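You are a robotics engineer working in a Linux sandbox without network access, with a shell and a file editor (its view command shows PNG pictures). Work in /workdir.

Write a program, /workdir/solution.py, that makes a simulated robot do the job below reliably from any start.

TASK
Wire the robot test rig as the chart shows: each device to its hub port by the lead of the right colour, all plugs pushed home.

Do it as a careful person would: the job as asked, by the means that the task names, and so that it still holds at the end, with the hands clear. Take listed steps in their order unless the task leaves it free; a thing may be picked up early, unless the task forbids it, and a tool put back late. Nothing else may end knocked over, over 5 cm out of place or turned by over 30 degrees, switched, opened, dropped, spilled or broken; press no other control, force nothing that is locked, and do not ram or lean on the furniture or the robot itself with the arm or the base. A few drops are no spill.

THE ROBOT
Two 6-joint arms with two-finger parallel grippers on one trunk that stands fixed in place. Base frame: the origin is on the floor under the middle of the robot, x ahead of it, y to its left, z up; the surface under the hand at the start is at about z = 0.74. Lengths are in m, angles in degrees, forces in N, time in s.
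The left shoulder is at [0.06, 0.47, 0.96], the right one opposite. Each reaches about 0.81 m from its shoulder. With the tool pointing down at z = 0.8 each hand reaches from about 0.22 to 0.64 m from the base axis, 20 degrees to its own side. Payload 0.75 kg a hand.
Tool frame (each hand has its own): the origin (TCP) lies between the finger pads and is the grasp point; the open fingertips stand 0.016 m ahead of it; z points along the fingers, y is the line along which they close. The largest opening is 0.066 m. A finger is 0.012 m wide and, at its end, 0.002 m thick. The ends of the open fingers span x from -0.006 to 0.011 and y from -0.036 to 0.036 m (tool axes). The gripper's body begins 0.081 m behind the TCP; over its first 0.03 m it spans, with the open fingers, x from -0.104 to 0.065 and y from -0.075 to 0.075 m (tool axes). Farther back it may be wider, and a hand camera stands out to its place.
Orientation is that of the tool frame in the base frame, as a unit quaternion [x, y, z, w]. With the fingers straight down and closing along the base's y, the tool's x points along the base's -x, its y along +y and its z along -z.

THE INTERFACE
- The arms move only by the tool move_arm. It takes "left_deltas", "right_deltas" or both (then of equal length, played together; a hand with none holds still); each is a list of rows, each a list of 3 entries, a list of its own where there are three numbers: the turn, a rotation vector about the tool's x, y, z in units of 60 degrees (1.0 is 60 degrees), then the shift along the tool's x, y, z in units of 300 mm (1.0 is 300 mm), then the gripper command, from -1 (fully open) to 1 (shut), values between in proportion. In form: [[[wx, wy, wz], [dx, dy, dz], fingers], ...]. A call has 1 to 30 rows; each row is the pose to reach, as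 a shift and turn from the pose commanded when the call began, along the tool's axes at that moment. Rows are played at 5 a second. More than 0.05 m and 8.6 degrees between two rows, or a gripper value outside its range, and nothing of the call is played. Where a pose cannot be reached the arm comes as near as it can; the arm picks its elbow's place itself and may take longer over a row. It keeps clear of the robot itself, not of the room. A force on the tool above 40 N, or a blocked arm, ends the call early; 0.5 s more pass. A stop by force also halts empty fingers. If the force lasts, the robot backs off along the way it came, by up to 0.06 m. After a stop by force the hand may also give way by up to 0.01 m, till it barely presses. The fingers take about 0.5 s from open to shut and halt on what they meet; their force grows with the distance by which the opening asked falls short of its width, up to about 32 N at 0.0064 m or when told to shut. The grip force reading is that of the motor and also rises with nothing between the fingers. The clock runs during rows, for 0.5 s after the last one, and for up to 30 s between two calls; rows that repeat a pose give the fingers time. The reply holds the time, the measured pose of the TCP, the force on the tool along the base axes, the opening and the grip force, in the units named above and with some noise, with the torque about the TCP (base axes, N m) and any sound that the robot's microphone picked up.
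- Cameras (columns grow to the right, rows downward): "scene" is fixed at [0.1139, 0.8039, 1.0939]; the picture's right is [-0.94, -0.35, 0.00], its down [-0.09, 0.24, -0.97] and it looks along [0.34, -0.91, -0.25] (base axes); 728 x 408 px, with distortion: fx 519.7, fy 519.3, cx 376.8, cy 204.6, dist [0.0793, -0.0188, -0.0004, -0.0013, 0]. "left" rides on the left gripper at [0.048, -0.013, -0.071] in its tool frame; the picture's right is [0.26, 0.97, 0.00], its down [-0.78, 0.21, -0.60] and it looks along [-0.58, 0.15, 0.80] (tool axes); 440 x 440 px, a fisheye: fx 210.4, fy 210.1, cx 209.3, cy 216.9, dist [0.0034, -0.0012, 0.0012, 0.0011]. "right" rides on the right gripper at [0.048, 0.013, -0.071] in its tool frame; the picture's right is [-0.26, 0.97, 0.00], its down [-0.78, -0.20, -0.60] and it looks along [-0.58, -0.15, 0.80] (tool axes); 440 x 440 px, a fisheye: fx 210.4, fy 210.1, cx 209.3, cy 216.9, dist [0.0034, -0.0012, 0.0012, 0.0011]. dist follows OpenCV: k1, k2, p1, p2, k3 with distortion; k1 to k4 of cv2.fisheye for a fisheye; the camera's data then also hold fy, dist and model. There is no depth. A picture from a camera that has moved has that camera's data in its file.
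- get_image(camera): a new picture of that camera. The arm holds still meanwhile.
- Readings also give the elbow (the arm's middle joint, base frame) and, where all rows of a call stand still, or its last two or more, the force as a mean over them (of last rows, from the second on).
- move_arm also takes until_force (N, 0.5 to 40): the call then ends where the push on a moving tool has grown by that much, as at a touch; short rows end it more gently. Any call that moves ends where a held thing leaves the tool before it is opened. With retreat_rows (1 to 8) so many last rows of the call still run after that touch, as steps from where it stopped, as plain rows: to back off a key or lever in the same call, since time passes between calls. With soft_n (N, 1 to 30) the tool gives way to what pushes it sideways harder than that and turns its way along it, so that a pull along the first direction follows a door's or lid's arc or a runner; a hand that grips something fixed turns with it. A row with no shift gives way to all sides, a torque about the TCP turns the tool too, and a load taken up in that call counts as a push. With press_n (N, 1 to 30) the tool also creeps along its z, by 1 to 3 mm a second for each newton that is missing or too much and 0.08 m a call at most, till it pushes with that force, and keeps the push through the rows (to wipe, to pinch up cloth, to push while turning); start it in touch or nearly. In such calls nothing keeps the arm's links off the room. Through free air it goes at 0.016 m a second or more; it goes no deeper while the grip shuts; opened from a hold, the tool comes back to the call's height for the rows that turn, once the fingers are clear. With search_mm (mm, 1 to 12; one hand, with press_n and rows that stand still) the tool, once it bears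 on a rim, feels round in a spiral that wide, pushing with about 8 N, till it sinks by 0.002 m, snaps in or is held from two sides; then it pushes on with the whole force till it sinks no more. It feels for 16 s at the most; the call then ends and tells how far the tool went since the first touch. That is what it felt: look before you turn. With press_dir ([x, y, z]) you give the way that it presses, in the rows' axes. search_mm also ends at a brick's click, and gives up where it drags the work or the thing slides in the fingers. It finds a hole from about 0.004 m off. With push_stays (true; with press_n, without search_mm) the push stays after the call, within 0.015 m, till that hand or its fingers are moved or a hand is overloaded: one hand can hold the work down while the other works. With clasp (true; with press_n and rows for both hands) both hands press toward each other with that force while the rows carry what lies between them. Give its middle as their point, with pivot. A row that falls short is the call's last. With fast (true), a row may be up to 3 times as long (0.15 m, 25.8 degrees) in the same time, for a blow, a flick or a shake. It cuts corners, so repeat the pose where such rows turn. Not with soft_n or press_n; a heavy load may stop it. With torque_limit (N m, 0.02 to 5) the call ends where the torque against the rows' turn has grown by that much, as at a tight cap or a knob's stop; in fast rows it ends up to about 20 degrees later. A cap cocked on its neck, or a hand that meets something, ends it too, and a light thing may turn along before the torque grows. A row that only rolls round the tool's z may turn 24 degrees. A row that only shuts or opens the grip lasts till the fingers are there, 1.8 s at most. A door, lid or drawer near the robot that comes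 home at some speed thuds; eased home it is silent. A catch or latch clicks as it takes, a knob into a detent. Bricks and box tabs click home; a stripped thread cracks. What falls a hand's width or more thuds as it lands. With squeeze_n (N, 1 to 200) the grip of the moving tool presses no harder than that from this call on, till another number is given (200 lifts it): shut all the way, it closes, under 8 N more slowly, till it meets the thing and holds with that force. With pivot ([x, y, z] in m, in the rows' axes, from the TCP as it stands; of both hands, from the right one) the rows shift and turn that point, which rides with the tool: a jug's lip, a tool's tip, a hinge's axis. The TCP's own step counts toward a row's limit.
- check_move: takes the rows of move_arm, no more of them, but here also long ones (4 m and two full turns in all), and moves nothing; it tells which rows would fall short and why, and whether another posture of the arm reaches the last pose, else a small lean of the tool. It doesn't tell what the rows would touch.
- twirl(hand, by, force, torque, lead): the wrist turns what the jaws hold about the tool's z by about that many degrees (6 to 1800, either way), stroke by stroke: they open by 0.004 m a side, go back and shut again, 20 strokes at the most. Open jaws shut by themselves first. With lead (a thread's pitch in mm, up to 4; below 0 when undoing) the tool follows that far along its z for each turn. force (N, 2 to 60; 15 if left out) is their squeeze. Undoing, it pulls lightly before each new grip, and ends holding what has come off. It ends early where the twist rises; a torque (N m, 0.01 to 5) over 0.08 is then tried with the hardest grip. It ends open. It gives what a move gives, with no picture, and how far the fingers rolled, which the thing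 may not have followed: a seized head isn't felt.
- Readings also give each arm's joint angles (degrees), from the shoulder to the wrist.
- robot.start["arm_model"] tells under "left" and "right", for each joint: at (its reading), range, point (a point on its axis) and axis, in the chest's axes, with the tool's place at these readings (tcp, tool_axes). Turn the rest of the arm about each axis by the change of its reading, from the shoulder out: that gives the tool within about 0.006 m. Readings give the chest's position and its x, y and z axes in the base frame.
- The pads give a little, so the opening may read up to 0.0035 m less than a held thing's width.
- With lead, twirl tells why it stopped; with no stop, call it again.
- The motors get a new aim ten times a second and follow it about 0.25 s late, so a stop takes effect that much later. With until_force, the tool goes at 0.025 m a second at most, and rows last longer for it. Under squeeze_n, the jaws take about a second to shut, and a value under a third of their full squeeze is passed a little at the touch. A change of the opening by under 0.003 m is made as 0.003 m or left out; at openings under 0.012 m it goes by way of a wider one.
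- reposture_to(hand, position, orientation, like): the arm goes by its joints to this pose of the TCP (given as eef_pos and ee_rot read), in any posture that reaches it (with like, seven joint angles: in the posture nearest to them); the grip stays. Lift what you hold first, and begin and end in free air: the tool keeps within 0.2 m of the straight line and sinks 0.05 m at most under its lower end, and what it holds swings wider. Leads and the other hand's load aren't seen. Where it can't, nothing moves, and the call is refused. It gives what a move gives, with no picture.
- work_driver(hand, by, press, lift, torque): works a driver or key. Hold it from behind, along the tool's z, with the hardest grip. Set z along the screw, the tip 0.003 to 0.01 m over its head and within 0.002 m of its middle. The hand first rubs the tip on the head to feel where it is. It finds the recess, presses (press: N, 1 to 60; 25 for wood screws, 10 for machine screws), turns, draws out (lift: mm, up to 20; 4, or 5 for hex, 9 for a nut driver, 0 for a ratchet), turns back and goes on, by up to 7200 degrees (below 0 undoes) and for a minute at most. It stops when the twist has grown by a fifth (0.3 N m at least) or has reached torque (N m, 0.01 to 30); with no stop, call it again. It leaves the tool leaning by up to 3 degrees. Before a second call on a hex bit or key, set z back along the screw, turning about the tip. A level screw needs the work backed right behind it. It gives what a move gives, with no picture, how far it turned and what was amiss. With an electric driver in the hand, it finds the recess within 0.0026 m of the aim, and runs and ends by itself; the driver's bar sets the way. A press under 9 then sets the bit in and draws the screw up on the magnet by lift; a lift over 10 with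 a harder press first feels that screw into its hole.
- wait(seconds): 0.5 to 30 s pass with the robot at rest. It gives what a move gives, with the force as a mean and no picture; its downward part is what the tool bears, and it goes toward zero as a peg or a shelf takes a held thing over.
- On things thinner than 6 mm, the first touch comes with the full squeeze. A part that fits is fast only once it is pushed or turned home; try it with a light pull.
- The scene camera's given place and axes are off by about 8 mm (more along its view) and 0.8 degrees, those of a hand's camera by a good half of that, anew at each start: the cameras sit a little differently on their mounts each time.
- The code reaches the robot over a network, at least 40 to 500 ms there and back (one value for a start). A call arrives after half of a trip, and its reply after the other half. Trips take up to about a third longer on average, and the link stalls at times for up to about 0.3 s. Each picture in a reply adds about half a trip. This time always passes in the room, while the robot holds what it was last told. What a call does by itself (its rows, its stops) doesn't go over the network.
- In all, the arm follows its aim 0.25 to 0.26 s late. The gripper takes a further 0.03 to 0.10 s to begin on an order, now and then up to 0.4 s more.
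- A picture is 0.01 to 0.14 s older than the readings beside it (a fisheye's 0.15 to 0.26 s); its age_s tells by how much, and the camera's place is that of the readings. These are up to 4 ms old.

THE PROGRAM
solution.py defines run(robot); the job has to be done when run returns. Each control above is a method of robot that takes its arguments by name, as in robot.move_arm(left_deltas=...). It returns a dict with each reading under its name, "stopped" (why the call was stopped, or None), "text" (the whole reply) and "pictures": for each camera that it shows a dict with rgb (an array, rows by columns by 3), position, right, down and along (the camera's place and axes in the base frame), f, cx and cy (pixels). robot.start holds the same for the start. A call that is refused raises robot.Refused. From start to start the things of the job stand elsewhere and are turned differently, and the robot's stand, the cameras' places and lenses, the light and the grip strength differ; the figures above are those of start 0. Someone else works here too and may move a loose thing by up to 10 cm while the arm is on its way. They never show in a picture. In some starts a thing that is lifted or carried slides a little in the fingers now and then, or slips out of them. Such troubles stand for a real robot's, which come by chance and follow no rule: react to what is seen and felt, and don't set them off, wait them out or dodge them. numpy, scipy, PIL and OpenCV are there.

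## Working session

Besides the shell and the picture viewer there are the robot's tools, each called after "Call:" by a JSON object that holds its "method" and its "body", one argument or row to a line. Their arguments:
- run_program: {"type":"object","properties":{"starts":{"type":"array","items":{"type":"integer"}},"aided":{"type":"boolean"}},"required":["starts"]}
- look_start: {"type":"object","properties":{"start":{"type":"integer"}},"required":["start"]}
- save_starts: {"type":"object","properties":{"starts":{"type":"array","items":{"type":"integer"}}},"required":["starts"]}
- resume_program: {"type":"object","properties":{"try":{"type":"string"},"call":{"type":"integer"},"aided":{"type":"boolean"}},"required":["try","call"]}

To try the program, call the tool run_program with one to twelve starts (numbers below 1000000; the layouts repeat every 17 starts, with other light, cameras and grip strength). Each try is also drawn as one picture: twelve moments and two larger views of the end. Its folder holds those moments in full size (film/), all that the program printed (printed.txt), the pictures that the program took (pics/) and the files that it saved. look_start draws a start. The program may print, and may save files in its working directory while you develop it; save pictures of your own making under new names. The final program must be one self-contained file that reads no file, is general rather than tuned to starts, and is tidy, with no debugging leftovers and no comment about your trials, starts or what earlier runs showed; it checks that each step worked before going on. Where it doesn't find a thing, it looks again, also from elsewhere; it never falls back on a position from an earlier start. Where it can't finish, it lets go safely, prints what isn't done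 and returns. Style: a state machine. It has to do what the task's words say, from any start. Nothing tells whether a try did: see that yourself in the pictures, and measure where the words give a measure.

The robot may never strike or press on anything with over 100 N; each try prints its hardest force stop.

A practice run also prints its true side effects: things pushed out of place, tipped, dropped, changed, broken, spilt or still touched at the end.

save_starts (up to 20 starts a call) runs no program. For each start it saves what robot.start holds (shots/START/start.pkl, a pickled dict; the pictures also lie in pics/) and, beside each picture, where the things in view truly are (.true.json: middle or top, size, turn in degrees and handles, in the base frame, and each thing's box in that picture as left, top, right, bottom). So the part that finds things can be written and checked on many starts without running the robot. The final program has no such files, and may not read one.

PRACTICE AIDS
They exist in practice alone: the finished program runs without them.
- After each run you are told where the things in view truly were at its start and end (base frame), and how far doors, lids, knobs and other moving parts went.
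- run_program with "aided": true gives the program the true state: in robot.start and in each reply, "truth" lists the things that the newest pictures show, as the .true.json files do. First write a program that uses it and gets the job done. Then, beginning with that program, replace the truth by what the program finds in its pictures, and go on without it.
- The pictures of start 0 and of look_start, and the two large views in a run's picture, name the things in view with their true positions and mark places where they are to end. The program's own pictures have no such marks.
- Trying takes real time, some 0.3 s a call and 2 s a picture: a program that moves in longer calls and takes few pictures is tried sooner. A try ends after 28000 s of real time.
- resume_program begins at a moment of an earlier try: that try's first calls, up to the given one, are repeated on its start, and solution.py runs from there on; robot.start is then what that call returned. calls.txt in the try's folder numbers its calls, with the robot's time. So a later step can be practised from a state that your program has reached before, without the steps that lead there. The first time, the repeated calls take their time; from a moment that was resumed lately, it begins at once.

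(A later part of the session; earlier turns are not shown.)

```bash
cd /workdir/dev; cat parts/c_arm.py
```

```text
# ---------------------------------------------------------------------------------- the arms

JOINTS = [0, 1, 3, 4, 5, 6]
FULL_OPENING = 66 * MM


class Chain:
    """An arm's joints as the robot describes them."""

    def __init__(self, start, side):
        model, chest = start["arm_model"][side], np.array(start["chest position"])
        self.at = np.radians(model["at"])[JOINTS]
        self.range = np.radians(model["range"])[JOINTS]
        self.points = np.array(model["point"])[JOINTS] + chest
        self.axes = unit(np.array(model["axis"])[JOINTS])
        self.tool = pose(model["tcp"] + chest, Rotation.from_matrix(np.array(model["tool_axes"]).T).as_rotvec())

    def forward(self, angles):
        """The tool's pose, and a point on each joint's axis with its direction."""
        frame, points, axes = np.eye(4), [], []
        for point, axis, turn in zip(self.points, self.axes, angles - self.at):
            points.append(apply(frame, point))
            axes.append(frame[:3, :3] @ axis)
            frame = frame @ turn_about(point, axis * turn)
        return frame @ self.tool, np.array(points), np.array(axes)

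    def solve(self, target, angles):
        """The angles next to those given that reach the target, and whether they do."""
        for _ in range(25):
            tool, points, axes = self.forward(angles)
            miss = np.r_[target[:3, 3] - tool[:3, 3], cv2.Rodrigues(target[:3, :3] @ tool[:3, :3].T)[0].ravel()]
            if np.abs(miss).max() < 2e-5:
                return angles, True
            slopes = np.vstack([np.cross(axes, tool[:3, 3] - points).T, axes.T])
            step = np.linalg.solve(slopes.T @ slopes + 1e-5 * np.eye(6), slopes.T @ miss)
            angles = angles + step / max(1, np.abs(step).max() / 0.3)
        return angles, False

    def ease(self, angles):
        """How far the joints are from their limits, from a stretched elbow and from a straight wrist."""
        return min((angles - self.range[:, 0]).min(), (self.range[:, 1] - angles).min(), angles[2] - 25 * DEG, angles[4] - 4 * DEG)

    def nudge(self, angles, by):
        """How the tool moves, in the base frame, when the joints turn on by so much."""
        return self.forward(angles + by)[0] @ inv(self.forward(angles)[0])

    def levers(self, angles):
        """The lever of the hand's weight about each joint."""
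        tool, points, axes = self.forward(angles)
        return (np.cross(apply(tool, [0, 0, -0.11]) - points, [0, 0, -1]) * axes).sum(1)


class Fingers:
    """The fingers' shape in the hand's frame, y counted outward from the pad."""

    EDGES = np.array([[(6.3, 0.1, 16), (0, 0.1, 16)], [(-3.4, 0.5, 12), (-22.5, 5.8, -40)],
                      [(8.4, 3.4, 13), (15.9, 20.1, -25)]]) * MM
    COUNTS = (6, 24, 20)
    SOLIDS = [np.array(solid) * MM for solid in (
        [(7.8, 0, 16), (-2, 0, 16), (7.8, 2.2, 16), (-28, 7, -54), (18, 6, -38), (18, 27, -38), (18, 6, -60)],
        [(-28, 7, -54), (-22, 7, -74), (18, 6, -38), (18, 28, -38), (26, 7, -45), (26, 30, -45), (27, 7, -56),
         (27, 30, -56), (17, 7, -74), (17, 31, -74)])]

    BLOCKS = [((-104, 65), (-75, 75), (-81, -111)), ((30, 70), (-32, 32), (-62, -95))]

    @staticmethod
    def placed(points, opening, sign):
        return (points + [0, opening / 2, 0]) * [1, sign, 1]

    @classmethod
    def hull(cls, opening):
        """Points all over the fingers, the gripper's body and the camera."""
        solids = [cls.placed(solid, opening, sign) for solid in cls.SOLIDS for sign in (1, -1)]
        solids += [np.array(list(itertools.product(*sides))) * MM for sides in cls.BLOCKS]
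        return np.vstack([np.linspace(*pair, 9) for solid in solids for pair in itertools.combinations(solid, 2)])

    @classmethod
    def outline(cls, opening):
        """Points on the fingers' outline, its direction, a point further inside for each, and their edge's number."""
        rows = []
        for sign, (edge, ((first, last), count)) in itertools.product((1, -1), enumerate(zip(cls.EDGES, cls.COUNTS))):
            for point in np.linspace(first, last, count):
                inner = np.array([2 * MM, 1.5 * MM + (16 * MM - point[2]) / 4, point[2] - MM])
                rows.append((cls.placed(point, opening, sign), unit(last - first) * [1, sign, 1],
                             cls.placed(inner, opening, sign), 2 * edge + (sign > 0)))
        return [np.array(column) for column in zip(*rows)]

    @classmethod
    def locate(cls, views, guess):
        """Fits the hand's pose as seen from its camera to pictures, each given with its opening."""
        outlines = [cls.outline(opening) for _, opening in views]

        def outward(picture, outline, frame):
            pixels, normals = picture.normals(outline[0], outline[1], frame)
            return pixels, normals * np.sign(((pixels - picture.project(outline[2], frame)) * normals).sum(1))[:, None]

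        def contrast(frame):
            total = 0
            for (picture, _), outline in zip(views, outlines):
                pixels, normals = outward(picture, outline, frame)
                inside, outside = (sample(picture.rgb, pixels + offset * normals)[:, 1] for offset in (-3.5, 3.5))
                total += (np.clip((outside - inside) / 50, 0, 1) * (inside < 80)).sum()
            return total

        def measure(frame, reach):
            found = []
            for number, ((picture, _), outline) in enumerate(zip(views, outlines)):
                pixels, normals = outward(picture, outline, frame)
                pixels, seen = picture.find_edges(pixels, normals, reach, lambda inside, outside: (
                    (inside.max(-1) < 85) * np.clip((outside[..., 1] - inside[..., 1] - 25) / 50, 0, 1)))
                found.append((outline[0][seen], pixels[seen], normals[seen], outline[3][seen] + 10 * number))
            return [np.concatenate(column) for column in zip(*found)]

        across = np.arange(-9, 10, 1.5) * MM
        guess = max((shifted(guess, shift) for shift in itertools.product(across, across, across[::2] * 1.5)), key=contrast)
        return Fit(views[0][0], guess, spread(5 * MM, 0.4 * DEG), measure, (6, 4, 3, 2))

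    @classmethod
    def mask(cls, picture, hand, opening):
        """Marks in the picture what the fingers, the gripper's body and the lens's rim hide."""
        rows, columns = picture.clear.shape
        grid = np.stack(np.meshgrid(np.arange(columns, dtype=float), np.arange(rows, dtype=float)), axis=-1)
        hidden = (np.linalg.norm(grid - picture.centre, axis=-1) > 1.08 * picture.focal[0]).astype(np.uint8)
        hidden[picture.rays(grid) @ hand[:3, 2] < 0.03] = 1
        for sign, solid in itertools.product((1, -1), cls.SOLIDS):
            corners = apply(hand, cls.placed(solid, opening, sign))
            flat = corners @ hand[:3, :3] @ np.array([[0.6, 0, -0.8], [0, 1, 0], [0.8, 0, 0.6]])
            ring = corners[cv2.convexHull((flat[:, :2] / np.abs(flat[:, 2:])).astype(np.float32), returnPoints=False).ravel()]
            border = np.linspace(ring, np.roll(ring, -1, axis=0), 6, axis=1).reshape(-1, 3)
            cv2.fillPoly(hidden, [picture.pixels(border).round().astype(np.int32)], 1)
        picture.clear = 2 - hidden - cv2.dilate(hidden, cv2.getStructuringElement(cv2.MORPH_ELLIPSE, (9, 9)))


class Calibration:
    """Where the rig stands and how the arms' readings err, estimated from the views of the rig.

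    The values are the rig's x, y, z and yaw, then for each arm its joints' offsets, their sag under
    the hand's weight, and the error of the camera's mount. Each view also has some play of its own.
    """

    ARM = np.r_[np.array([1.5, 2, 2, 3, 3, 3]) * DEG, np.array([0.01, 3, 3, 4, 3, 0.01]) * DEG,
                2.5 * MM, 2.5 * MM, 4.5 * MM, [0.4 * DEG] * 3]
    PRIOR = np.diag(np.r_[25 * MM, 25 * MM, 2 * MM, 4 * DEG, ARM, ARM] ** -2.0)
    PLAY = spread(1.0 * MM, 0.2 * DEG)

    def __init__(self, rig):
        self.guess = np.r_[rig[:3, 3], heading(rig), np.zeros(2 * len(self.ARM))]
        self.values, self.information, self.views = self.guess.copy(), self.PRIOR, []

    def rig(self, values=None):
        values = self.values if values is None else values
        return pose(values[:3], (0, 0, values[3]))

    def camera(self, arm, angles, read, values=None):
        """The true pose of an arm's camera that is read at `read`."""
        own = (self.values if values is None else values)[4:].reshape(2, -1)[int(arm.sign < 0)]
        return arm.chain.nudge(angles, own[:6] + own[6:12] * arm.chain.levers(angles)) @ read @ from_six(own[12:])

    def seen(self, arm, angles, read, values):
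        """The rig's pose as the camera should see it."""
        return inv(self.camera(arm, angles, read, values)) @ self.rig(values)

    def observe(self, arm, picture, model, empty, learn=True):
        """Finds the rig in a picture, sets the picture's pose by it and learns from it. Returns the fit or None."""
        view = arm, picture.angles, picture.read
        frame = self.seen(*view, self.values)
        slopes = np.stack([to_six(inv(frame) @ self.seen(*view, self.values + step)) / 1e-6
                           for step in 1e-6 * np.eye(len(self.values))], axis=1)
        hand = inv(frame) @ arm.hand
        play = np.stack([to_six(hand @ from_six(step) @ inv(hand)) / 1e-6 for step in 1e-6 * np.eye(6)], axis=1)
        play = play @ self.PLAY @ play.T
        covariance = slopes @ np.linalg.solve(self.information, slopes.T) + 4 * play
        fit = model.locate(picture, frame, covariance, empty)
        if fit and learn:
            self.views.append((view, fit.frame, fit.information, fit.pull, slopes, play))
            self.adjust()
        picture.pose = self.rig() @ inv(fit.frame if fit else frame)
        return fit

    def adjust(self):
        """Fits the values to all views, trusting those less that disagree with the rest."""
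        for first in (True, False, False):
            information, pull = self.PRIOR, self.PRIOR @ (self.values - self.guess)
            for view, frame, own_information, own_pull, slopes, play in self.views:
                miss = to_six(inv(frame) @ self.seen(*view, self.values))
                soften = np.linalg.inv(np.eye(6) + own_information @ play)
                trust = 1 if first else min(1, 15 / max(miss @ soften @ own_information @ miss, 1))
                information = information + trust * slopes.T @ soften @ own_information @ slopes
                pull = pull + trust * slopes.T @ soften @ (own_information @ miss + own_pull)
            self.values, self.information = self.values - np.linalg.solve(information, pull), information


class Arm:
    """One arm, moved in terms of where its fingers truly are, with its joints' friction allowed for."""

    SLACK = np.array([0.11, 0.0, 0.35, 0.08, 0.1, 0.08]) * DEG
    TURNING = np.array([0.04, 0.07, 0.15, 0.2, 0.2, 0.2]) * DEG
    MOST_LAG = np.r_[[10 * MM] * 3, [2 * DEG] * 3]
    COMPLIANCE = np.array([0.32, 0.16, 0.16, 0.65, 0.36, 3.0]) * DEG

    def __init__(self, robot, side, calibration):
        self.robot, self.side, self.sign, self.calibration = robot, side, SIDES[side], calibration
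        self.chain = Chain(robot.start, side)
        self.take(robot.start)
        self.command = self.read
        self.mount = inv(self.read) @ Picture(robot.start["pictures"][side]).read
        self.hand = inv(self.mount)
        self.opening = self.width
        self.way, self.lag = np.ones(6), np.eye(4)
        self.popped = False
        self.anchor = np.eye(4)
        self.park = hand_pose((0.3, self.sign * 0.42, 0.96))
        self.rest = self.chain.solve(hand_pose((0.36, self.sign * 0.25, 0.86)), self.angles)[0]

    def take(self, reply):
        """Keeps a reply's readings."""
        self.reply = reply
        self.read = pose(reply[self.side + "_eef_pos"], Rotation.from_quat(reply[self.side + "_ee_rot"]).as_rotvec())
        self.angles = self.chain.solve(self.read, np.radians(reply[self.side + "_joint angles"])[JOINTS])[0]
        self.force = np.array(reply[self.side + "_contact_force"])
        self.width = reply[self.side + "_gripper_width"]

    def heard(self, sound):
        return sound in str(self.reply.get("heard"))

    def true_pose(self, angles, read):
        return self.anchor @ self.calibration.camera(self, angles, read @ self.mount) @ self.hand

    @property
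    def pose(self):
        return self.true_pose(self.angles, self.read)

    def reading_for(self, target, angles):
        """The reading and joint angles at which the hand is truly at the target, and whether it gets there."""
        read, reached = target, False
        for _ in range(3):
            read = target @ inv(self.true_pose(angles, read)) @ read
            angles, reached = self.chain.solve(read, angles)
        return read, angles, reached

    def play(self, commands, hold=0, **options):
        """Plays commanded poses as rows. Returns why the robot stopped early, or None."""
        commands = list(commands) + [commands[-1]] * hold
        grip = float(np.clip(1 - 2 * self.opening / FULL_OPENING, -1, 1))
        for first in range(0, len(commands), 30):
            rows = [to_six(inv(self.command) @ command) for command in commands[first:first + 30]]
            rows = [[(row[3:] / (60 * DEG)).tolist(), (row[:3] / 0.3).tolist(), grip] for row in rows]
            self.take(self.robot.move_arm(**{self.side + "_deltas": rows}, **options))
            self.command = commands[first + len(rows) - 1]
            self.popped |= self.heard("pop")
            if self.reply["stopped"]:
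                self.command = self.read
                return self.reply["stopped"]
        return None

    @staticmethod
    def between(start, end, step, angle=7 * DEG):
        """Poses from after `start` to `end`, at most `step` and `angle` apart."""
        turn = to_six(end @ inv(start))[3:]
        count = int(max(1, np.ceil(np.linalg.norm(end[:3, 3] - start[:3, 3]) / step), np.ceil(np.linalg.norm(turn) / angle)))
        out = [pose(turn=turn * part) @ start for part in np.arange(1, count + 1) / count]
        for frame, position in zip(out, np.linspace(start[:3, 3], end[:3, 3], count + 1)[1:]):
            frame[:3, 3] = position
        return out

    def friction(self, angles, way):
        """By how much each joint's aim has to lead it for it to move that way."""
        shoulder = 0.8 if way[1] > 0 else 0.2 - 2.9 * abs(self.chain.levers(angles)[1])
        return way * self.SLACK + np.eye(6)[1] * shoulder * DEG

    def move(self, *targets, step=30 * MM, hold=1, force=None, point=(0, 0, 0)):
        """Moves the hand through the targets. Returns why the robot stopped early, or None.

        With `force`, the soft joints are wound up so that the hand presses with it at its `point`.
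        """
        commands, last, angles = [], self.pose, self.angles
        furthest = angles
        for target in targets:
            for frame in self.between(last, target, step):
                read, angles, _ = self.reading_for(frame, angles)
                if force is None:
                    self.way = np.where((furthest - angles) * self.way > self.TURNING, -self.way, self.way)
                    furthest = np.where((angles - furthest) * self.way > 0, angles, furthest)
                lead = self.friction(angles, self.way)
                if force is not None:
                    _, points, axes = self.chain.forward(angles)
                    lead = lead + self.COMPLIANCE * (np.cross(axes, apply(read, point) - points) @ force)
                commands.append(self.chain.nudge(angles, lead) @ read @ self.lag)
            last = target
        stopped = self.play(self.spaced(commands), hold)
        if force is None and not stopped:
            lag = to_six(inv(self.chain.nudge(self.angles, self.friction(self.angles, self.way)) @ self.read) @ self.command)
            self.lag = from_six(np.clip(lag, -self.MOST_LAG, self.MOST_LAG))
        return stopped

    def resume(self):
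        """Takes up the command anew from where the hand is, after a row that the arm couldn't follow."""
        self.lag = np.eye(4)
        self.command = self.chain.nudge(self.angles, self.friction(self.angles, self.way)) @ self.read

    def within_reach(self, target):
        """The target, or the nearest pose towards the shoulder that the arm reaches with ease."""
        inward = unit((self.chain.points[0] - target[:3, 3]) * [1, 1, 0])
        for pull in np.arange(0, 0.3, 0.015):
            eased = turn_about(target[:3, 3] + pull * inward, np.cross([0, 0, 1], inward) * min(4 * pull, 15 * DEG)) @ shifted(target, pull * inward)
            if self.reach([eased], self.rest)[1] > 8 * DEG:
                return eased
        return self.park

    def reach(self, targets, angles):
        """The joint angles after going through the targets from `angles`, and the least ease on the way."""
        last, least = self.chain.forward(angles)[0], np.inf
        for target in targets:
            read = target @ inv(self.true_pose(angles, last)) @ last
            for frame in self.between(last, read, 80 * MM, 25 * DEG):
                angles, reached = self.chain.solve(frame, angles)
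                least = min(least, self.chain.ease(angles) if reached else -np.inf)
                if least < 0:
                    return angles, least
            last = read
        return angles, least

    def spaced(self, commands):
        """The commands with rows put in where two lie too far apart."""
        out = [self.command]
        for command in commands:
            change = to_six(inv(out[-1]) @ command)
            close = np.linalg.norm(change[:3]) < 48 * MM and np.linalg.norm(change[3:]) < 8.3 * DEG
            out += [command] if close else self.between(out[-1], command, 45 * MM)
        return out[1:]

    def grip(self, opening, hold=2):
        self.opening = opening
        return self.play([self.command], hold)

    def look(self):
        """A picture from this hand, with the fingers masked and the pose that the calibration gives."""
        picture = Picture(self.robot.get_image(camera=self.side)["pictures"][self.side])
        picture.angles = self.angles
        self.read = picture.read @ inv(self.mount)
        picture.pose = self.calibration.camera(self, picture.angles, picture.read)
        Fingers.mask(picture, self.hand, self.width)
        return picture


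def hand_pose(position, yaw=0.0, pitch=0.0):
    """The hand pointing down, then pitched so that its fingers point ahead, then turned by yaw."""
    return pose(position, (0, 0, yaw)) @ pose(turn=(0, np.pi - pitch, 0))
```

```bash
cd /workdir/dev; sed -n 1,290p parts/d_job.py
```

```text
def grip_at(pitch, below, along=0.0, yaw=0.0):
    """The hand's pose in the frame of a thing that it holds, with the fingertips so far below the thing's axis."""
    return hand_pose((along, 0, 7.8 * MM * abs(np.sin(pitch)) + 16 * MM * np.cos(pitch) - below), yaw, pitch)


def raised(frame, height):
    return shifted(frame, (0, 0, height))


# ---------------------------------------------------------------------------------- the job

WIRING = {"red": 0, "yellow": 1, "white": 2, "orange": 3, "blue": 4, "black": 5}
STRADDLE, LET_GO = 28 * MM, 22 * MM
PLUG_GRIPS = [(grip_at(pitch * DEG, 5.5 * MM, -3 * MM), abs(pitch - 16) * DEG) for pitch in (15, 20, 10, 25, 30, 35)]
CORD_GRIPS = [(grip_at(pitch * DEG, 4.5 * MM, 0, yaw * DEG), (pitch + yaw / 9) * DEG) for pitch in (5, 15, 25) for yaw in (0, 180)]


@dataclass
class Plan:
    """With which arm and grip a plug is taken, and by how much it is rolled on its way into the socket."""
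    arm: Arm
    grip: np.ndarray
    roll: float
    cost: float


class Job:
    """The state machine: each state is a method that returns the next one.

    The leads are plugged in from the middle outwards. A cord that is plugged in would trap any loose
    plug under it, so such plugs are first laid further out.
    """

    TRAVEL_Z = TABLE_Z + 0.09
    CHART = np.array([[0.1, -0.22, 0, 0.3, 0.22, 0.35]])
    CORD_MARGIN = 55 * MM
    CORD_SPAN = 0.29
    MOST_VISITS, MOST_SEARCHES, MOST_INSPECTIONS = 20, 6, 8

    def __init__(self, robot):
        self.robot, self.model, self.table = robot, RigModel(), TableMap()
        self.calibration = Calibration(self.model.search([Picture(data) for data in robot.start["pictures"].values()]))
        self.arms = [Arm(robot, side, self.calibration) for side in SIDES]
        self.plugs = {colour: PlugModel(colour) for colour in WIRING}
        self.loose = {colour: [] for colour in WIRING}
        self.last_seen = {colour: self.seat(socket) for colour, socket in WIRING.items()}
        self.order = []
        self.filled, self.doubted = {}, []
        self.visits, self.searches, self.fumbles, self.repushes = (collections.Counter() for _ in range(4))
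        self.inspections, self.inspected = 0, False
        self.arm = self.plug = self.socket = self.lane = self.target = self.view = self.plan = self.held = self.taken = None

    def run(self):
        state = self.survey
        while state:
            state = state()

    # ------------------------------------------------------------------------------ what is where

    @property
    def rig(self):
        return self.calibration.rig()

    @staticmethod
    def sockets(colour):
        """The device's socket and the hub's port for that lead."""
        return [WIRING[colour], WIRING[colour] + len(DEVICE_Y)]

    def open_sockets(self, colour):
        return [socket for socket in self.sockets(colour) if socket not in self.filled]

    def pending(self):
        return [colour for colour in WIRING if self.open_sockets(colour)]

    def lying(self, colour):
        """The poses of that lead's loose plugs, as far as they are known, from right to left."""
        return sorted((fit.pose for fit in self.loose[colour][:len(self.open_sockets(colour))]), key=lambda plug: plug[1, 3])

    def plug_for(self, socket):
        return next(self.plugs[colour] for colour in WIRING if socket in self.sockets(colour))

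    def seat(self, socket, roll=0.0):
        """The pose of a plug that is home in the socket."""
        return self.rig @ pose((-PlugModel.HALF[0], SOCKET_Y[socket], SOCKET_Z), (roll, 0, 0))

    def flat(self, frame, height=PlugModel.HALF[2]):
        """The pose, set level at that height over the table."""
        return pose((frame[0, 3], frame[1, 3], self.rig[2, 3] + height), (0, 0, heading(frame)))

    def outward(self, colour, places):
        """How far places lie from the rig's middle, towards the side of that lead's device."""
        return np.sign(DEVICE_Y[WIRING[colour]]) * apply(inv(self.rig), places)[..., 1]

    def look(self, colours=(), anchor=False):
        """Takes a picture with the working arm, and notes the rig and the loose plugs of these colours."""
        arm = self.arm
        picture = arm.look()
        picture.rig = self.calibration.observe(arm, picture, self.model, set(range(len(SOCKET_Y))) - set(self.filled), not anchor)
        camera = self.calibration.camera(arm, picture.angles, picture.read)
        arm.anchor = picture.pose @ inv(camera) if anchor else np.eye(4)
        picture.pose = arm.anchor @ camera
        if colours:
            self.note(picture, colours)
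        return picture

    def note(self, picture, colours):
        """Brings the table's map and the loose plugs of these colours up to date with a picture."""
        camera, picture.found = inv(picture.pose), {}
        self.table.update(picture)
        seated = [apply(camera @ self.seat(socket), (along, 0, 0)) for socket in self.filled for along in (0, -12 * MM)]
        for colour in colours:
            plug = self.plugs[colour]
            found = [fit for fit in plug.on_table(picture, self.rig)
                     if all(np.linalg.norm(np.cross(unit(fit.frame[:3, 3]), place)) > 10 * MM for place in seated)]
            kept = [old for old in self.loose[colour] if not plug.missing(picture, camera @ old.pose)]
            self.loose[colour] = distinct(sorted(found + kept, key=lambda fit: -fit.quality), 14 * MM)
            picture.found[colour] = [fit.pose for fit in found]

    def forget_target(self):
        colour = self.plug.colour
        self.loose[colour] = [fit for fit in self.loose[colour] if distance(fit.pose, self.target) > 14 * MM]
        self.last_seen[colour] = self.target

    # ------------------------------------------------------------------------------ planning

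    def working_order(self):
        """The leads of one side from the inner to the outer one, then those of the other side."""
        def inmost(colour):
            return min((self.outward(colour, plug[:3, 3]) for plug in self.lying(colour)), default=np.inf)

        ranked = sorted(WIRING, key=inmost)
        return sorted(ranked, key=lambda colour: DEVICE_Y[WIRING[colour]] * DEVICE_Y[WIRING[ranked[0]]] < 0)

    def lane_of(self, colour, colours):
        """How far out that lead has to lie to keep clear of the cords that are plugged in before it."""
        earlier = [self.seat(socket)[:3, 3] for other in colours[:colours.index(colour)] for socket in self.sockets(other)]
        return max((self.outward(colour, place) for place in earlier), default=-np.inf) + self.CORD_MARGIN

    def in_the_way(self, colours):
        """The outermost plug that lies where an earlier lead's cord will come: its colour, pose and lane."""
        for colour in reversed(colours):
            lane = self.lane_of(colour, colours)
            plugs = sorted(self.lying(colour), key=lambda plug: -self.outward(colour, plug[:3, 3]))
            if plugs and self.outward(colour, plugs[-1][:3, 3]) < lane - 8 * MM and self.visits[colour] < self.MOST_VISITS / 2:
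                if len(plugs) > 1 and self.outward(colour, plugs[0][:3, 3]) < lane + 35 * MM:
                    return colour, plugs[0], lane + 55 * MM
                return colour, plugs[-1], lane
        return None

    def clear_of_rig(self, hand, opening, spared=None):
        """Whether the hand at that pose keeps clear of the rig, the chart and the plugs in other sockets."""
        points = apply(inv(self.rig) @ hand, Fingers.hull(opening))[:, None]
        plugs = [np.array([-45, -7, -7, 0, 7, 7]) * MM + np.tile([0, SOCKET_Y[socket], SOCKET_Z], 2)
                 for socket in self.filled if socket != spared]
        boxes = np.vstack([self.model.BOXES, self.model.TOPPINGS, self.CHART, *plugs])
        return not ((points > boxes[:, :3] - 3 * MM) & (points < boxes[:, 3:] + 3 * MM)).all(-1).any()

    def ways_to_take(self, hold, grips):
        """The plans by which a hand can take a lead at that pose, each with its joint angles and ease there."""
        colour = self.plug.colour
        for arm, (grip, cost) in itertools.product(self.arms, grips):
            angles, ease = arm.reach([raised(hold @ grip, 0.06), hold @ grip], arm.rest)
            if ease > 0 and self.clear_of_rig(hold @ grip, STRADDLE):
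                yield Plan(arm, grip, 0.0, cost + 8 * DEG * (arm.sign * DEVICE_Y[WIRING[colour]] < 0)), angles, ease

    @staticmethod
    def strain(ease):
        return 3 * max(0, 14 * DEG - ease)

    def plan_to_take(self, hold, grips):
        """The easiest way to take a lead at that pose in order to lay it elsewhere, or None."""
        ways = min(self.ways_to_take(hold, grips), key=lambda way: way[0].cost + self.strain(way[2]), default=[None])
        return ways[0]

    def plan_to_plug(self, plug, socket):
        """The easiest way to take a plug that lies at this pose to the socket, or None."""
        plans = []
        for plan, angles, ease in self.ways_to_take(plug, PLUG_GRIPS):
            for roll in -plan.arm.sign * np.arange(0, 31, 5) * DEG:
                home = self.seat(socket, roll) @ plan.grip
                way = [raised(plug @ plan.grip, 0.07), shifted(home, (-0.04, 0, 0.04)), shifted(home, (0.012, 0, 0))]
                least = min(ease, plan.arm.reach(way, angles)[1])
                if least > 0 and self.clear_of_rig(home, LET_GO, socket):
                    plans.append(Plan(plan.arm, plan.grip, roll, plan.cost + abs(roll) + self.strain(least)))
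                    if not self.strain(least):
                        break
        return min(plans, key=lambda plan: plan.cost, default=None)

    def free_spots(self, plug):
        """Poses on bare table for the plug that is now at this pose, the best first."""
        colour, furthest = self.plug.colour, self.rig[0, 3] - 0.075
        spots = np.array(list(itertools.product(np.arange(furthest, 0.3, -0.006), np.arange(-0.58, 0.58, 0.006), [plug[2, 3]])))
        bend = apply(self.flat(self.target), (-0.16, 0, 0))
        yaws = np.clip(np.arctan2(spots[:, 1] - bend[1], np.abs(spots[:, 0] - bend[0])), -35 * DEG, 35 * DEG)
        axes = np.stack([np.cos(yaws), np.sin(yaws), 0 * yaws], axis=1)
        gaps = np.min([self.table.clearance(spots + along * MM * axes) for along in (-22, -8, 6, 20)], axis=0)
        costs = (np.hypot(spots[:, 0] - np.clip(plug[0, 3], 0.34, furthest - 0.015), spots[:, 1] - plug[1, 3])
                 + 6 * np.maximum(26 * MM - gaps, 0) + 10 * np.maximum(self.lane + 5 * MM - self.outward(colour, spots), 0))
        for socket in set(self.sockets(colour)) & set(self.filled):
            costs += 10 * np.maximum(np.linalg.norm(spots - self.seat(socket)[:3, 3], axis=1) - self.CORD_SPAN, 0)
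        for index, part in itertools.product(np.argsort(costs)[:400:8], (0, 0.35, 0.7)):
            yield self.flat(pose(spots[index], (0, 0, yaws[index] + part * wrap(heading(plug) - yaws[index]))))

    # ------------------------------------------------------------------------------ ways to move

    def use(self, arm):
        """Makes this the working arm, with the other one parked."""
        if arm is not self.arm:
            for other in self.arms:
                if other is not arm:
                    self.arm = other
                    self.travel(other.park)
            self.arm = arm

    def travel(self, target):
        """Takes the empty hand to the target, above everything on the table."""
        arm = self.arm
        height = max(self.TRAVEL_Z, min(arm.pose[2, 3], target[2, 3]))
        way = [raised(end, max(0, height - end[2, 3])) for end in (arm.pose, target)] + [target]
        if arm.reach(way, arm.angles)[1] < 0:
            way[1:1] = [hand_pose((way[0][:3, 3] + way[1][:3, 3]) / 2)]
        arm.move(*way, hold=2)
        if distance(arm.pose, target) > 10 * MM:
            arm.resume()
            arm.move(target, hold=2)

    def overlook(self, x, y, height=0.13):
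        """Takes the open hand of that side over this place, or as near to it as it reaches."""
        self.use(self.arms[int(y < 0)] if abs(y) > 0.05 else self.arm)
        self.arm.opening = FULL_OPENING
        self.travel(self.arm.within_reach(hand_pose((max(x, 0.3), y, TABLE_Z + height), 0, 8 * DEG)))

    def lower_onto(self, hand):
        """Lowers the open fingers step by step. Returns whether nothing was in their way."""
        for height in np.array([20, 9, 3, 0]) * MM:
            stopped = self.arm.move(raised(hand, height), step=10 * MM)
            if stopped or height < 5 * MM and self.arm.pose[2, 3] > hand[2, 3] + height + 5 * MM:
                return False
        return True

    def holding(self):
        return 11.5 * MM < self.arm.width < 14.5 * MM

    def check_hold(self, picture):
        """Measures how the plug sits in the fingers. Returns whether it is still fit to be plugged in."""
        fit = self.plug.fit(picture, self.arm.hand @ self.taken, PlugModel.HELD, (8, 5, 3, 2)) if self.holding() else None
        if fit:
            self.held = inv(self.arm.hand) @ fit.frame
        return fit is not None and not self.plug.covered(picture, fit.frame)

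    def aim(self, depth, aside=0.0, rise=0.0):
        """The hand's pose that puts the plug's tip so deep into the socket, and so far off its middle."""
        return self.seat(self.socket, self.plan.roll) @ pose((depth - self.plug.length, aside, rise)) @ inv(self.held)

    def tip(self):
        """Where the plug's tip is, from the socket's mouth."""
        return apply(inv(self.seat(self.socket, self.plan.roll)) @ self.arm.pose @ self.held, self.plug.tip) - [PlugModel.HALF[0], 0, 0]

    def press(self, place, force):
        """Sends the plug's tip to that place, pressing along the socket. Returns whether it snapped home."""
        self.arm.move(self.aim(*place), step=2 * MM, hold=2, force=force * self.rig[:3, 0], point=apply(self.held, self.plug.tip))
        return self.arm.heard("snap")

    # ------------------------------------------------------------------------------ the states

    def survey(self):
        """Each hand finds its own fingers, then views the rig and the leads from several poses."""
        for arm in self.arms:
            self.use(arm)
            self.travel(hand_pose((0.32, arm.sign * 0.3, 0.86)))
            views = []
            for opening in (20 * MM, FULL_OPENING):
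                arm.grip(opening, 3)
                views.append((arm.look(), arm.width))
            arm.hand = Fingers.locate(views, arm.hand).frame
            pictures = []
            for back, aside, height, yaw, pitch in ((100, 270, 140, 0, 20), (100, 160, 140, -25, 25), (100, 70, 120, 20, 25),
                                                    (70, 130, 90, 0, 20), (70, 300, 90, 10, 15), (110, 370, 150, 0, 0),
                                                    (120, 220, 150, 0, 0), (130, 70, 150, 0, 5)):
                x, y = self.rig[:2, 3]
                place = (x - back * MM, y + arm.sign * aside * MM, TABLE_Z + height * MM)
                arm.move(arm.within_reach(hand_pose(place, arm.sign * yaw * DEG, pitch * DEG)), hold=3)
                pictures.append(self.look())
            for picture in pictures[:2] + pictures[-3:]:
                self.note(picture, WIRING)
        return self.choose

    def choose(self):
```

```bash
cd /workdir/dev; sed -n 290,560p parts/d_job.py; cat devlog.py replay.py show.py build.sh
```

```text
    def choose(self):
        """Picks what to do next: check the sockets, seek a plug, lay one out of the way or plug one in."""
        colours = [colour for colour in self.pending() if self.visits[colour] < self.MOST_VISITS]
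        if self.doubted:
            return self.retake
        if (any(arm.popped for arm in self.arms) or not colours and not self.inspected) and self.inspections < self.MOST_INSPECTIONS:
            return self.inspect
        for colour in colours:
            if len(self.loose[colour]) < len(self.open_sockets(colour)) and self.searches[colour] < self.MOST_SEARCHES:
                self.plug = self.plugs[colour]
                return self.search
        self.order = self.order or self.working_order()
        colours = [colour for colour in self.order if colour in colours and self.loose[colour]]
        if not colours:
            return self.finish
        colours.sort(key=lambda colour: len(self.open_sockets(colour)))
        nuisance = self.in_the_way(colours)
        if nuisance:
            (colour, self.target, self.lane), self.socket = nuisance, None
        else:
            colour, self.lane = colours[0], -np.inf
            pairs = zip(self.lying(colour), sorted(self.open_sockets(colour), key=lambda socket: SOCKET_Y[socket]))
            self.target, self.socket = max(pairs, key=lambda pair: abs(pair[0][1, 3] - self.seat(pair[1])[1, 3]))
        self.plug, self.inspected = self.plugs[colour], False
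        self.visits[colour] += 1
        return self.approach

    def search(self):
        """Looks over the table, from where the lead was last seen on, till its loose plugs are found."""
        colour, count = self.plug.colour, self.searches[self.plug.colour]
        self.searches[colour] += 1
        last = (self.lying(colour) + [self.last_seen[colour]])[0][:2, 3]
        places = itertools.product(self.rig[0, 3] - np.array([0.07, 0.18]) - 0.02 * (count % 3), np.arange(-0.5, 0.55, 0.11) + 0.04 * (count % 2))
        for x, y in sorted(places, key=lambda place: np.linalg.norm(place - last))[:8 + 6 * count]:
            self.overlook(x, y)
            self.look(self.pending())
            if len(self.loose[colour]) >= len(self.open_sockets(colour)):
                break
        return self.choose

    def approach(self):
        """Hovers over the plug till a picture shows it where the hand is aimed, and sees whether it lies free."""
        colour = self.plug.colour
        for _ in range(4):
            plug = self.flat(self.target)
            self.plan = None if self.socket is None else self.plan_to_plug(plug, self.socket)
            if self.plan is None:
                self.socket, self.plan = None, self.plan_to_take(plug, PLUG_GRIPS)
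            if self.plan is None:
                self.overlook(min(plug[0, 3], self.rig[0, 3] - 0.06), plug[1, 3], 0.1)
            else:
                self.use(self.plan.arm)
                self.arm.opening = STRADDLE + 8 * MM
                hover = raised(plug @ self.plan.grip, 0.05)
                if distance(self.arm.pose, hover) < 0.03:
                    self.arm.move(hover, hold=2)
                else:
                    self.travel(hover)
            self.view = self.look([colour])
            found = [other for other in self.view.found[colour] if distance(other, plug) < 0.035]
            if not found:
                if self.plug.missing(self.view, inv(self.view.pose) @ plug) or not self.plug.trace(self.view, inv(self.view.pose) @ plug, 3):
                    self.forget_target()
                    return self.choose
                return self.tug
            self.target = min(found, key=lambda other: distance(other, plug))
            if distance(plug, self.target) > 20 * MM:
                self.note(self.view, self.pending())
            if distance(plug, self.target) < 8 * MM and abs(wrap(heading(plug) - heading(self.target))) < 12 * DEG:
                return self.grasp if self.plan and self.fumbles[colour] < 2 else self.tug
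        return self.choose

    def grasp(self):
        """Lowers the fingers round the plug, shuts them and lifts it."""
        arm, plug, seen = self.arm, self.flat(self.target), inv(self.view.pose) @ self.target
        room = self.plug.room(self.view, seen, seen @ pose((-3 * MM, 0, 0)))
        if room.min() < 13 * MM or self.plug.covered(self.view, seen):
            return self.tug
        jaws = np.clip(room - 4 * MM, 9.5 * MM, STRADDLE / 2)
        arm.opening = jaws.sum()
        self.fumbles[self.plug.colour] += 1
        if not self.lower_onto(plug @ pose((0, (jaws[0] - jaws[1]) / 2, 0)) @ self.plan.grip):
            return self.withdraw
        arm.grip(0, 3)
        offset = to_six(self.plan.grip @ inv(arm.pose) @ plug) * [1, 0, 1, 0, 1, 0]
        self.held = self.taken = inv(self.plan.grip) @ from_six(offset)
        self.disturb()
        if not self.holding():
            return self.withdraw
        arm.move(raised(arm.pose, 0.05), step=15 * MM, hold=2)
        if self.socket is None:
            self.fumbles[self.plug.colour] = 0
            return self.set_down
        return self.carry if self.check_hold(self.look()) else self.set_down

    def disturb(self):
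        """Notes that the target leaves its place, and that its cord may shift the other plugs."""
        self.forget_target()
        for fit in itertools.chain(*self.loose.values()):
            fit.quality *= 0.3

    def tug(self):
        """Takes a plug that doesn't lie free by its cord, and draws it out backwards."""
        seen = inv(self.view.pose) @ self.target
        holds = [seen @ pose((-20 * MM, 0, 0))] + self.plug.trace(self.view, seen, 12)
        rooms = [min(self.plug.room(self.view, seen, hold).min(), 14 * MM) - 0.3 * MM * index for index, hold in enumerate(holds)]
        self.fumbles[self.plug.colour] = 0
        for index in np.argsort(rooms)[::-1]:
            hold = self.flat(self.view.pose @ holds[index], 2.5 * MM)
            self.plan = self.plan_to_take(hold, CORD_GRIPS)
            if self.plan:
                break
        else:
            return self.choose
        self.use(self.plan.arm)
        arm = self.arm
        arm.opening = 18 * MM
        self.travel(raised(hold @ self.plan.grip, 0.05))
        self.lower_onto(hold @ self.plan.grip)
        arm.grip(0, 3)
        self.disturb()
        if not MM < arm.width < 9 * MM:
            return self.withdraw
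        self.held = inv(self.plan.grip) @ pose((distance(hold, self.target), 0, 2 * MM))
        for back in (50 * MM, 25 * MM):
            drawn = hold @ pose((-back, 0, 8 * MM)) @ self.plan.grip
            if drawn[0, 3] > 0.25 and self.clear_of_rig(drawn, LET_GO) and arm.reach([drawn], arm.angles)[1] > 0:
                arm.move(raised(arm.pose, 8 * MM), drawn, step=8 * MM)
                break
        return self.set_down

    def carry(self):
        """Brings the plug before its socket, over the cords that are plugged in."""
        way = raised(self.arm.pose, 0.02), raised(self.aim(-35 * MM), 0.04), self.aim(-30 * MM), self.aim(-17 * MM)
        stopped = self.arm.move(*way, step=20 * MM, hold=2)
        return self.enter if not stopped and self.check_hold(self.look(anchor=True)) else self.set_down

    def enter(self):
        """Feels for the socket's mouth with a light push, at the aim first and then above and below it."""
        arm = self.arm
        for rise in np.array([0, 2.5, -2.5, 5, -5]) * MM:
            for depth in np.array([-11, -6, -3, -2, -1.5]) * MM:
                arm.move(self.aim(depth, 0, rise), step=3 * MM, hold=2)
                if depth > -4 * MM and np.linalg.norm(self.tip()[1:] - [0, rise]) < 1.1 * MM:
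                    break
            if not self.holding() or np.linalg.norm(self.tip()[1:] - [0, rise]) > 4 * MM:
                break
            self.press((3 * MM, 0, rise), 4)
            if self.tip()[0] < 2.2 * MM:
                self.press(self.tip() + [MM, 0, 0], 11)
            if self.tip()[0] > 2.0 * MM:
                return self.push
            arm.move(self.aim(-24 * MM, 0, rise), self.aim(-17 * MM, 0, rise), step=6 * MM, hold=2)
            if not self.check_hold(self.look(anchor=True)):
                break
        arm.move(self.aim(-25 * MM), step=8 * MM)
        return self.set_down

    def push(self):
        """Pushes harder step by step till the plug snaps in, then right home."""
        line = self.tip()[1:]
        for force in (12, 17, 21, 25, 28, 31):
            if self.press((min(self.tip()[0] + 2 * MM, self.plug.length), *line), force):
                self.press((self.plug.length, *line), max(force, 22))
                return self.release
            if self.arm.reply["stopped"] or not self.holding():
                break
        self.arm.move(self.aim(-25 * MM, *line), step=5 * MM, hold=2)
        return self.set_down

    def release(self):
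        """Eases the push, lets the plug go, backs away and looks at it."""
        arm, place = self.arm, self.seat(self.socket)[:3, 3]
        self.filled[self.socket] = self.plan
        self.fumbles[self.plug.colour], self.last_seen[self.plug.colour] = 0, self.seat(self.socket)
        self.press(self.tip(), 5)
        arm.grip(LET_GO, 2)
        arm.move(arm.pose @ pose((0, 0, -0.04)), step=10 * MM)
        arm.opening = FULL_OPENING
        self.travel(arm.within_reach(hand_pose((place[0] - 0.07, place[1], TABLE_Z + 0.13), 0, 10 * DEG)))
        self.look(self.pending())
        return self.choose

    def set_down(self):
        """Lays what the fingers hold on a bare spot of the table."""
        arm = self.arm
        lifted = raised(arm.pose, max(0, TABLE_Z + 0.065 - arm.pose[2, 3]))
        for spot in self.free_spots(arm.pose @ self.held) if arm.width > MM else ():
            hand = raised(spot @ inv(self.held), 2 * MM)
            way = [lifted, raised(hand, 0.05), raised(hand, 0.012), hand]
            if arm.reach(way, arm.angles)[1] > 0 and self.clear_of_rig(hand, STRADDLE):
                if not arm.move(*way[:-1], step=20 * MM):
                    arm.move(hand, step=5 * MM)
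                break
        return self.withdraw

    def withdraw(self):
        """Opens the fingers, rises and looks again."""
        arm = self.arm
        self.last_seen[self.plug.colour] = arm.pose
        arm.grip(max(arm.opening, LET_GO), 2)
        arm.move(raised(arm.pose, max(0.01, self.TRAVEL_Z - arm.pose[2, 3])), step=15 * MM)
        arm.opening = FULL_OPENING
        self.travel(arm.within_reach(hand_pose((max(arm.pose[0, 3], 0.3), arm.pose[1, 3], TABLE_Z + 0.125), 0, 8 * DEG)))
        self.look(self.pending())
        return self.choose

    def inspect(self):
        """Looks at every plug that should be home, and notes those that have come out or stand proud."""
        self.inspections, self.inspected = self.inspections + 1, True
        for arm in self.arms:
            arm.popped = False
        unchecked, order = set(self.filled), sorted(self.filled, key=lambda socket: -self.arm.sign * SOCKET_Y[socket])
        for aside, socket in itertools.product((-0.035, 0.02), order):
            if socket not in unchecked:
                continue
            x, y = self.seat(socket)[:2, 3]
            self.overlook(x - 0.06, y + order_sign(order) * aside)
            picture = self.look(anchor=True)
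            for other in sorted(unchecked) if picture.rig else ():
                plug, seat = self.plug_for(other), inv(picture.pose) @ self.seat(other)
                if abs(inv(seat)[1, 3]) < 0.07 and picture.shows(picture.project(plug.probes(seat)[0], seat)).all():
                    unchecked.remove(other)
                    fit = plug.fit(picture, seat, PlugModel.SEATED, (6, 4, 3, 2))
                    if not fit:
                        del self.filled[other]
                        self.last_seen[plug.colour] = self.seat(other)
                    elif to_six(inv(seat) @ fit.frame)[0] < -2.5 * MM and self.repushes[other] < 2:
                        self.doubted.append((other, -to_six(inv(seat) @ fit.frame)[0]))
        return self.choose

    def retake(self):
        """Grips a plug that stands proud of its socket and pushes it home."""
        self.socket, proud = self.doubted.pop()
        self.plug, self.plan, self.inspected = self.plug_for(self.socket), self.filled[self.socket], False
        self.repushes[self.socket] += 1
        self.use(self.plan.arm)
        arm = self.arm
        arm.opening = LET_GO
        self.held = inv(self.plan.grip)
        self.travel(self.aim(self.plug.length - proud) @ pose((0, 0, -0.05)))
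        self.look(anchor=True)
        for back in (25, 12, 4, 0):
            arm.move(self.aim(self.plug.length - proud) @ pose((0, 0, -back * MM)), step=8 * MM)
        arm.grip(0, 3)
        line = self.tip()[1:]
        for force in (12, 20, 27) if self.holding() else ():
            self.press((self.plug.length, *line), force)
        return self.release

    def finish(self):
        """Parks the working arm and tells what is not done."""
        self.travel(self.arm.park)
        for colour in self.pending():
            print(f"Not done: the {colour} lead is not plugged in at both ends.")


def order_sign(order):
    return np.sign(SOCKET_Y[order[0]])


def run(robot):
    Job(robot).run()
"""wraps the robot: records all pictures + readings"""
import pickle, numpy as np
class Rec:
    def __init__(s,robot): s._r=robot; s.start=robot.start; s.Refused=robot.Refused; s.pics=[]; s.last=robot.start; s.n=0
    def get_image(s,camera):
        r=s._r.get_image(camera=camera); s.n+=1
        s.pics.append(dict(n=s.n,cam=camera,pic=r['pictures'][camera],truth=r.get('truth'),read={k:v for k,v in s.last.items() if k not in('pictures','truth','text','arm_model')})); return r
    def __getattr__(s,name):
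        f=getattr(s._r,name)
        def g(**k):
            r=f(**k); s.n+=1
            if 't' in r: s.last=r
            return r
        return g
    def note(s,**k): s.pics[-1].update(k)
    def save(s,**k): pickle.dump(dict(log=s.pics,start=s.start,**k),open('log.pkl','wb'))
def f6(v): return '(%s | %s)'%(' '.join('%5.1f'%(1000*x) for x in v[:3]),' '.join('%5.2f'%np.degrees(x) for x in v[3:]))
from sol import *
from lg import *
from devlog import f6
class Fake:
    def __init__(s,start): s.start=start
def setup(L):
    model=RigModel(); cal=Calibration(model.search([Picture(p) for p in L['start']['pictures'].values()]))
    arms={s:Arm(Fake(L['start']),s,cal) for s in SIDES}
    return model,cal,arms
def pic(l,A):
    r=dict(l['read']); A.take(r); p=Picture(l['pic']); p.angles=A.angles; A.read=p.read@inv(A.mount)
    if 'hand' in l: A.hand=l['hand']
    p.pose=A.calibration.camera(A,p.angles,p.read); Fingers.mask(p,A.hand,A.width); return p
COL=['red','yellow','white','orange','blue','black']
def truth_plugs(tr):
    out=[]
    for t in tr or []:
        if t['name'].endswith('plug') and 'yaw' in t:
            h=np.radians(t['yaw']+90); c=t['name'].split()[0]; d=np.array([np.cos(h),np.sin(h),0])
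            out.append((c,np.array(t['centre'])+(-0.001 if c in('white','orange') else 0.001)*d,h))
    return out
def crop(p,m,frame,fit=None,half=40,z=4):
    c=p.project(np.zeros(3),frame); M=np.array([[z,0,-(c[0]-half)*z],[0,z,-(c[1]-half)*z]])
    im=cv2.warpAffine(p.rgb.clip(0,255).astype(np.uint8),M,(2*half*z,2*half*z),flags=cv2.INTER_CUBIC)
    for q in p.project(m.outline(frame)[0],frame): cv2.circle(im,tuple(int(round(v)) for v in M@[*q,1]),1,(255,0,255),-1)
    if fit is not None:
        for q in fit.pixels: cv2.circle(im,tuple(int(round(v)) for v in M@[*q,1]),1,(0,255,255),-1)
    return im
def logged(l):
    p=Picture(l['pic']); p.pose=l['pose']; Fingers.mask(p,l['hand'],l['width']); return p
import sys
from replay import *
def show(run,sel=None,tags=None,half=70,z=3,cols=4,out='a.png',full=False):
    L=load(run); ims=[];lab=[]
    for i,l in enumerate(L['log']):
        if sel is not None and i not in sel: continue
        if tags and l.get('tag') not in tags: continue
        p=Picture(l['pic'])
        if full: im=p.rgb.clip(0,255).astype(np.uint8)
        elif 'plug' in l: im=crop(p,PlugModel(l['colour']),l['plug'],None,half,z)
        else:
            c=p.project(np.array([0,0,.012]),l['hand']); M=np.array([[z,0,-(c[0]-half)*z],[0,z,-(c[1]-half)*z]])
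            im=cv2.warpAffine(p.rgb.clip(0,255).astype(np.uint8),M,(2*half*z,2*half*z),flags=cv2.INTER_CUBIC)
        ims.append(im); lab.append('%d %s'%(i,l.get('tag','')))
    grid(ims,out,cols=cols,labels=lab)
if __name__=='__main__': exec('show(%s)'%sys.argv[1])
cat /workdir/dev/parts/*.py > /workdir/dev/sol.py
```

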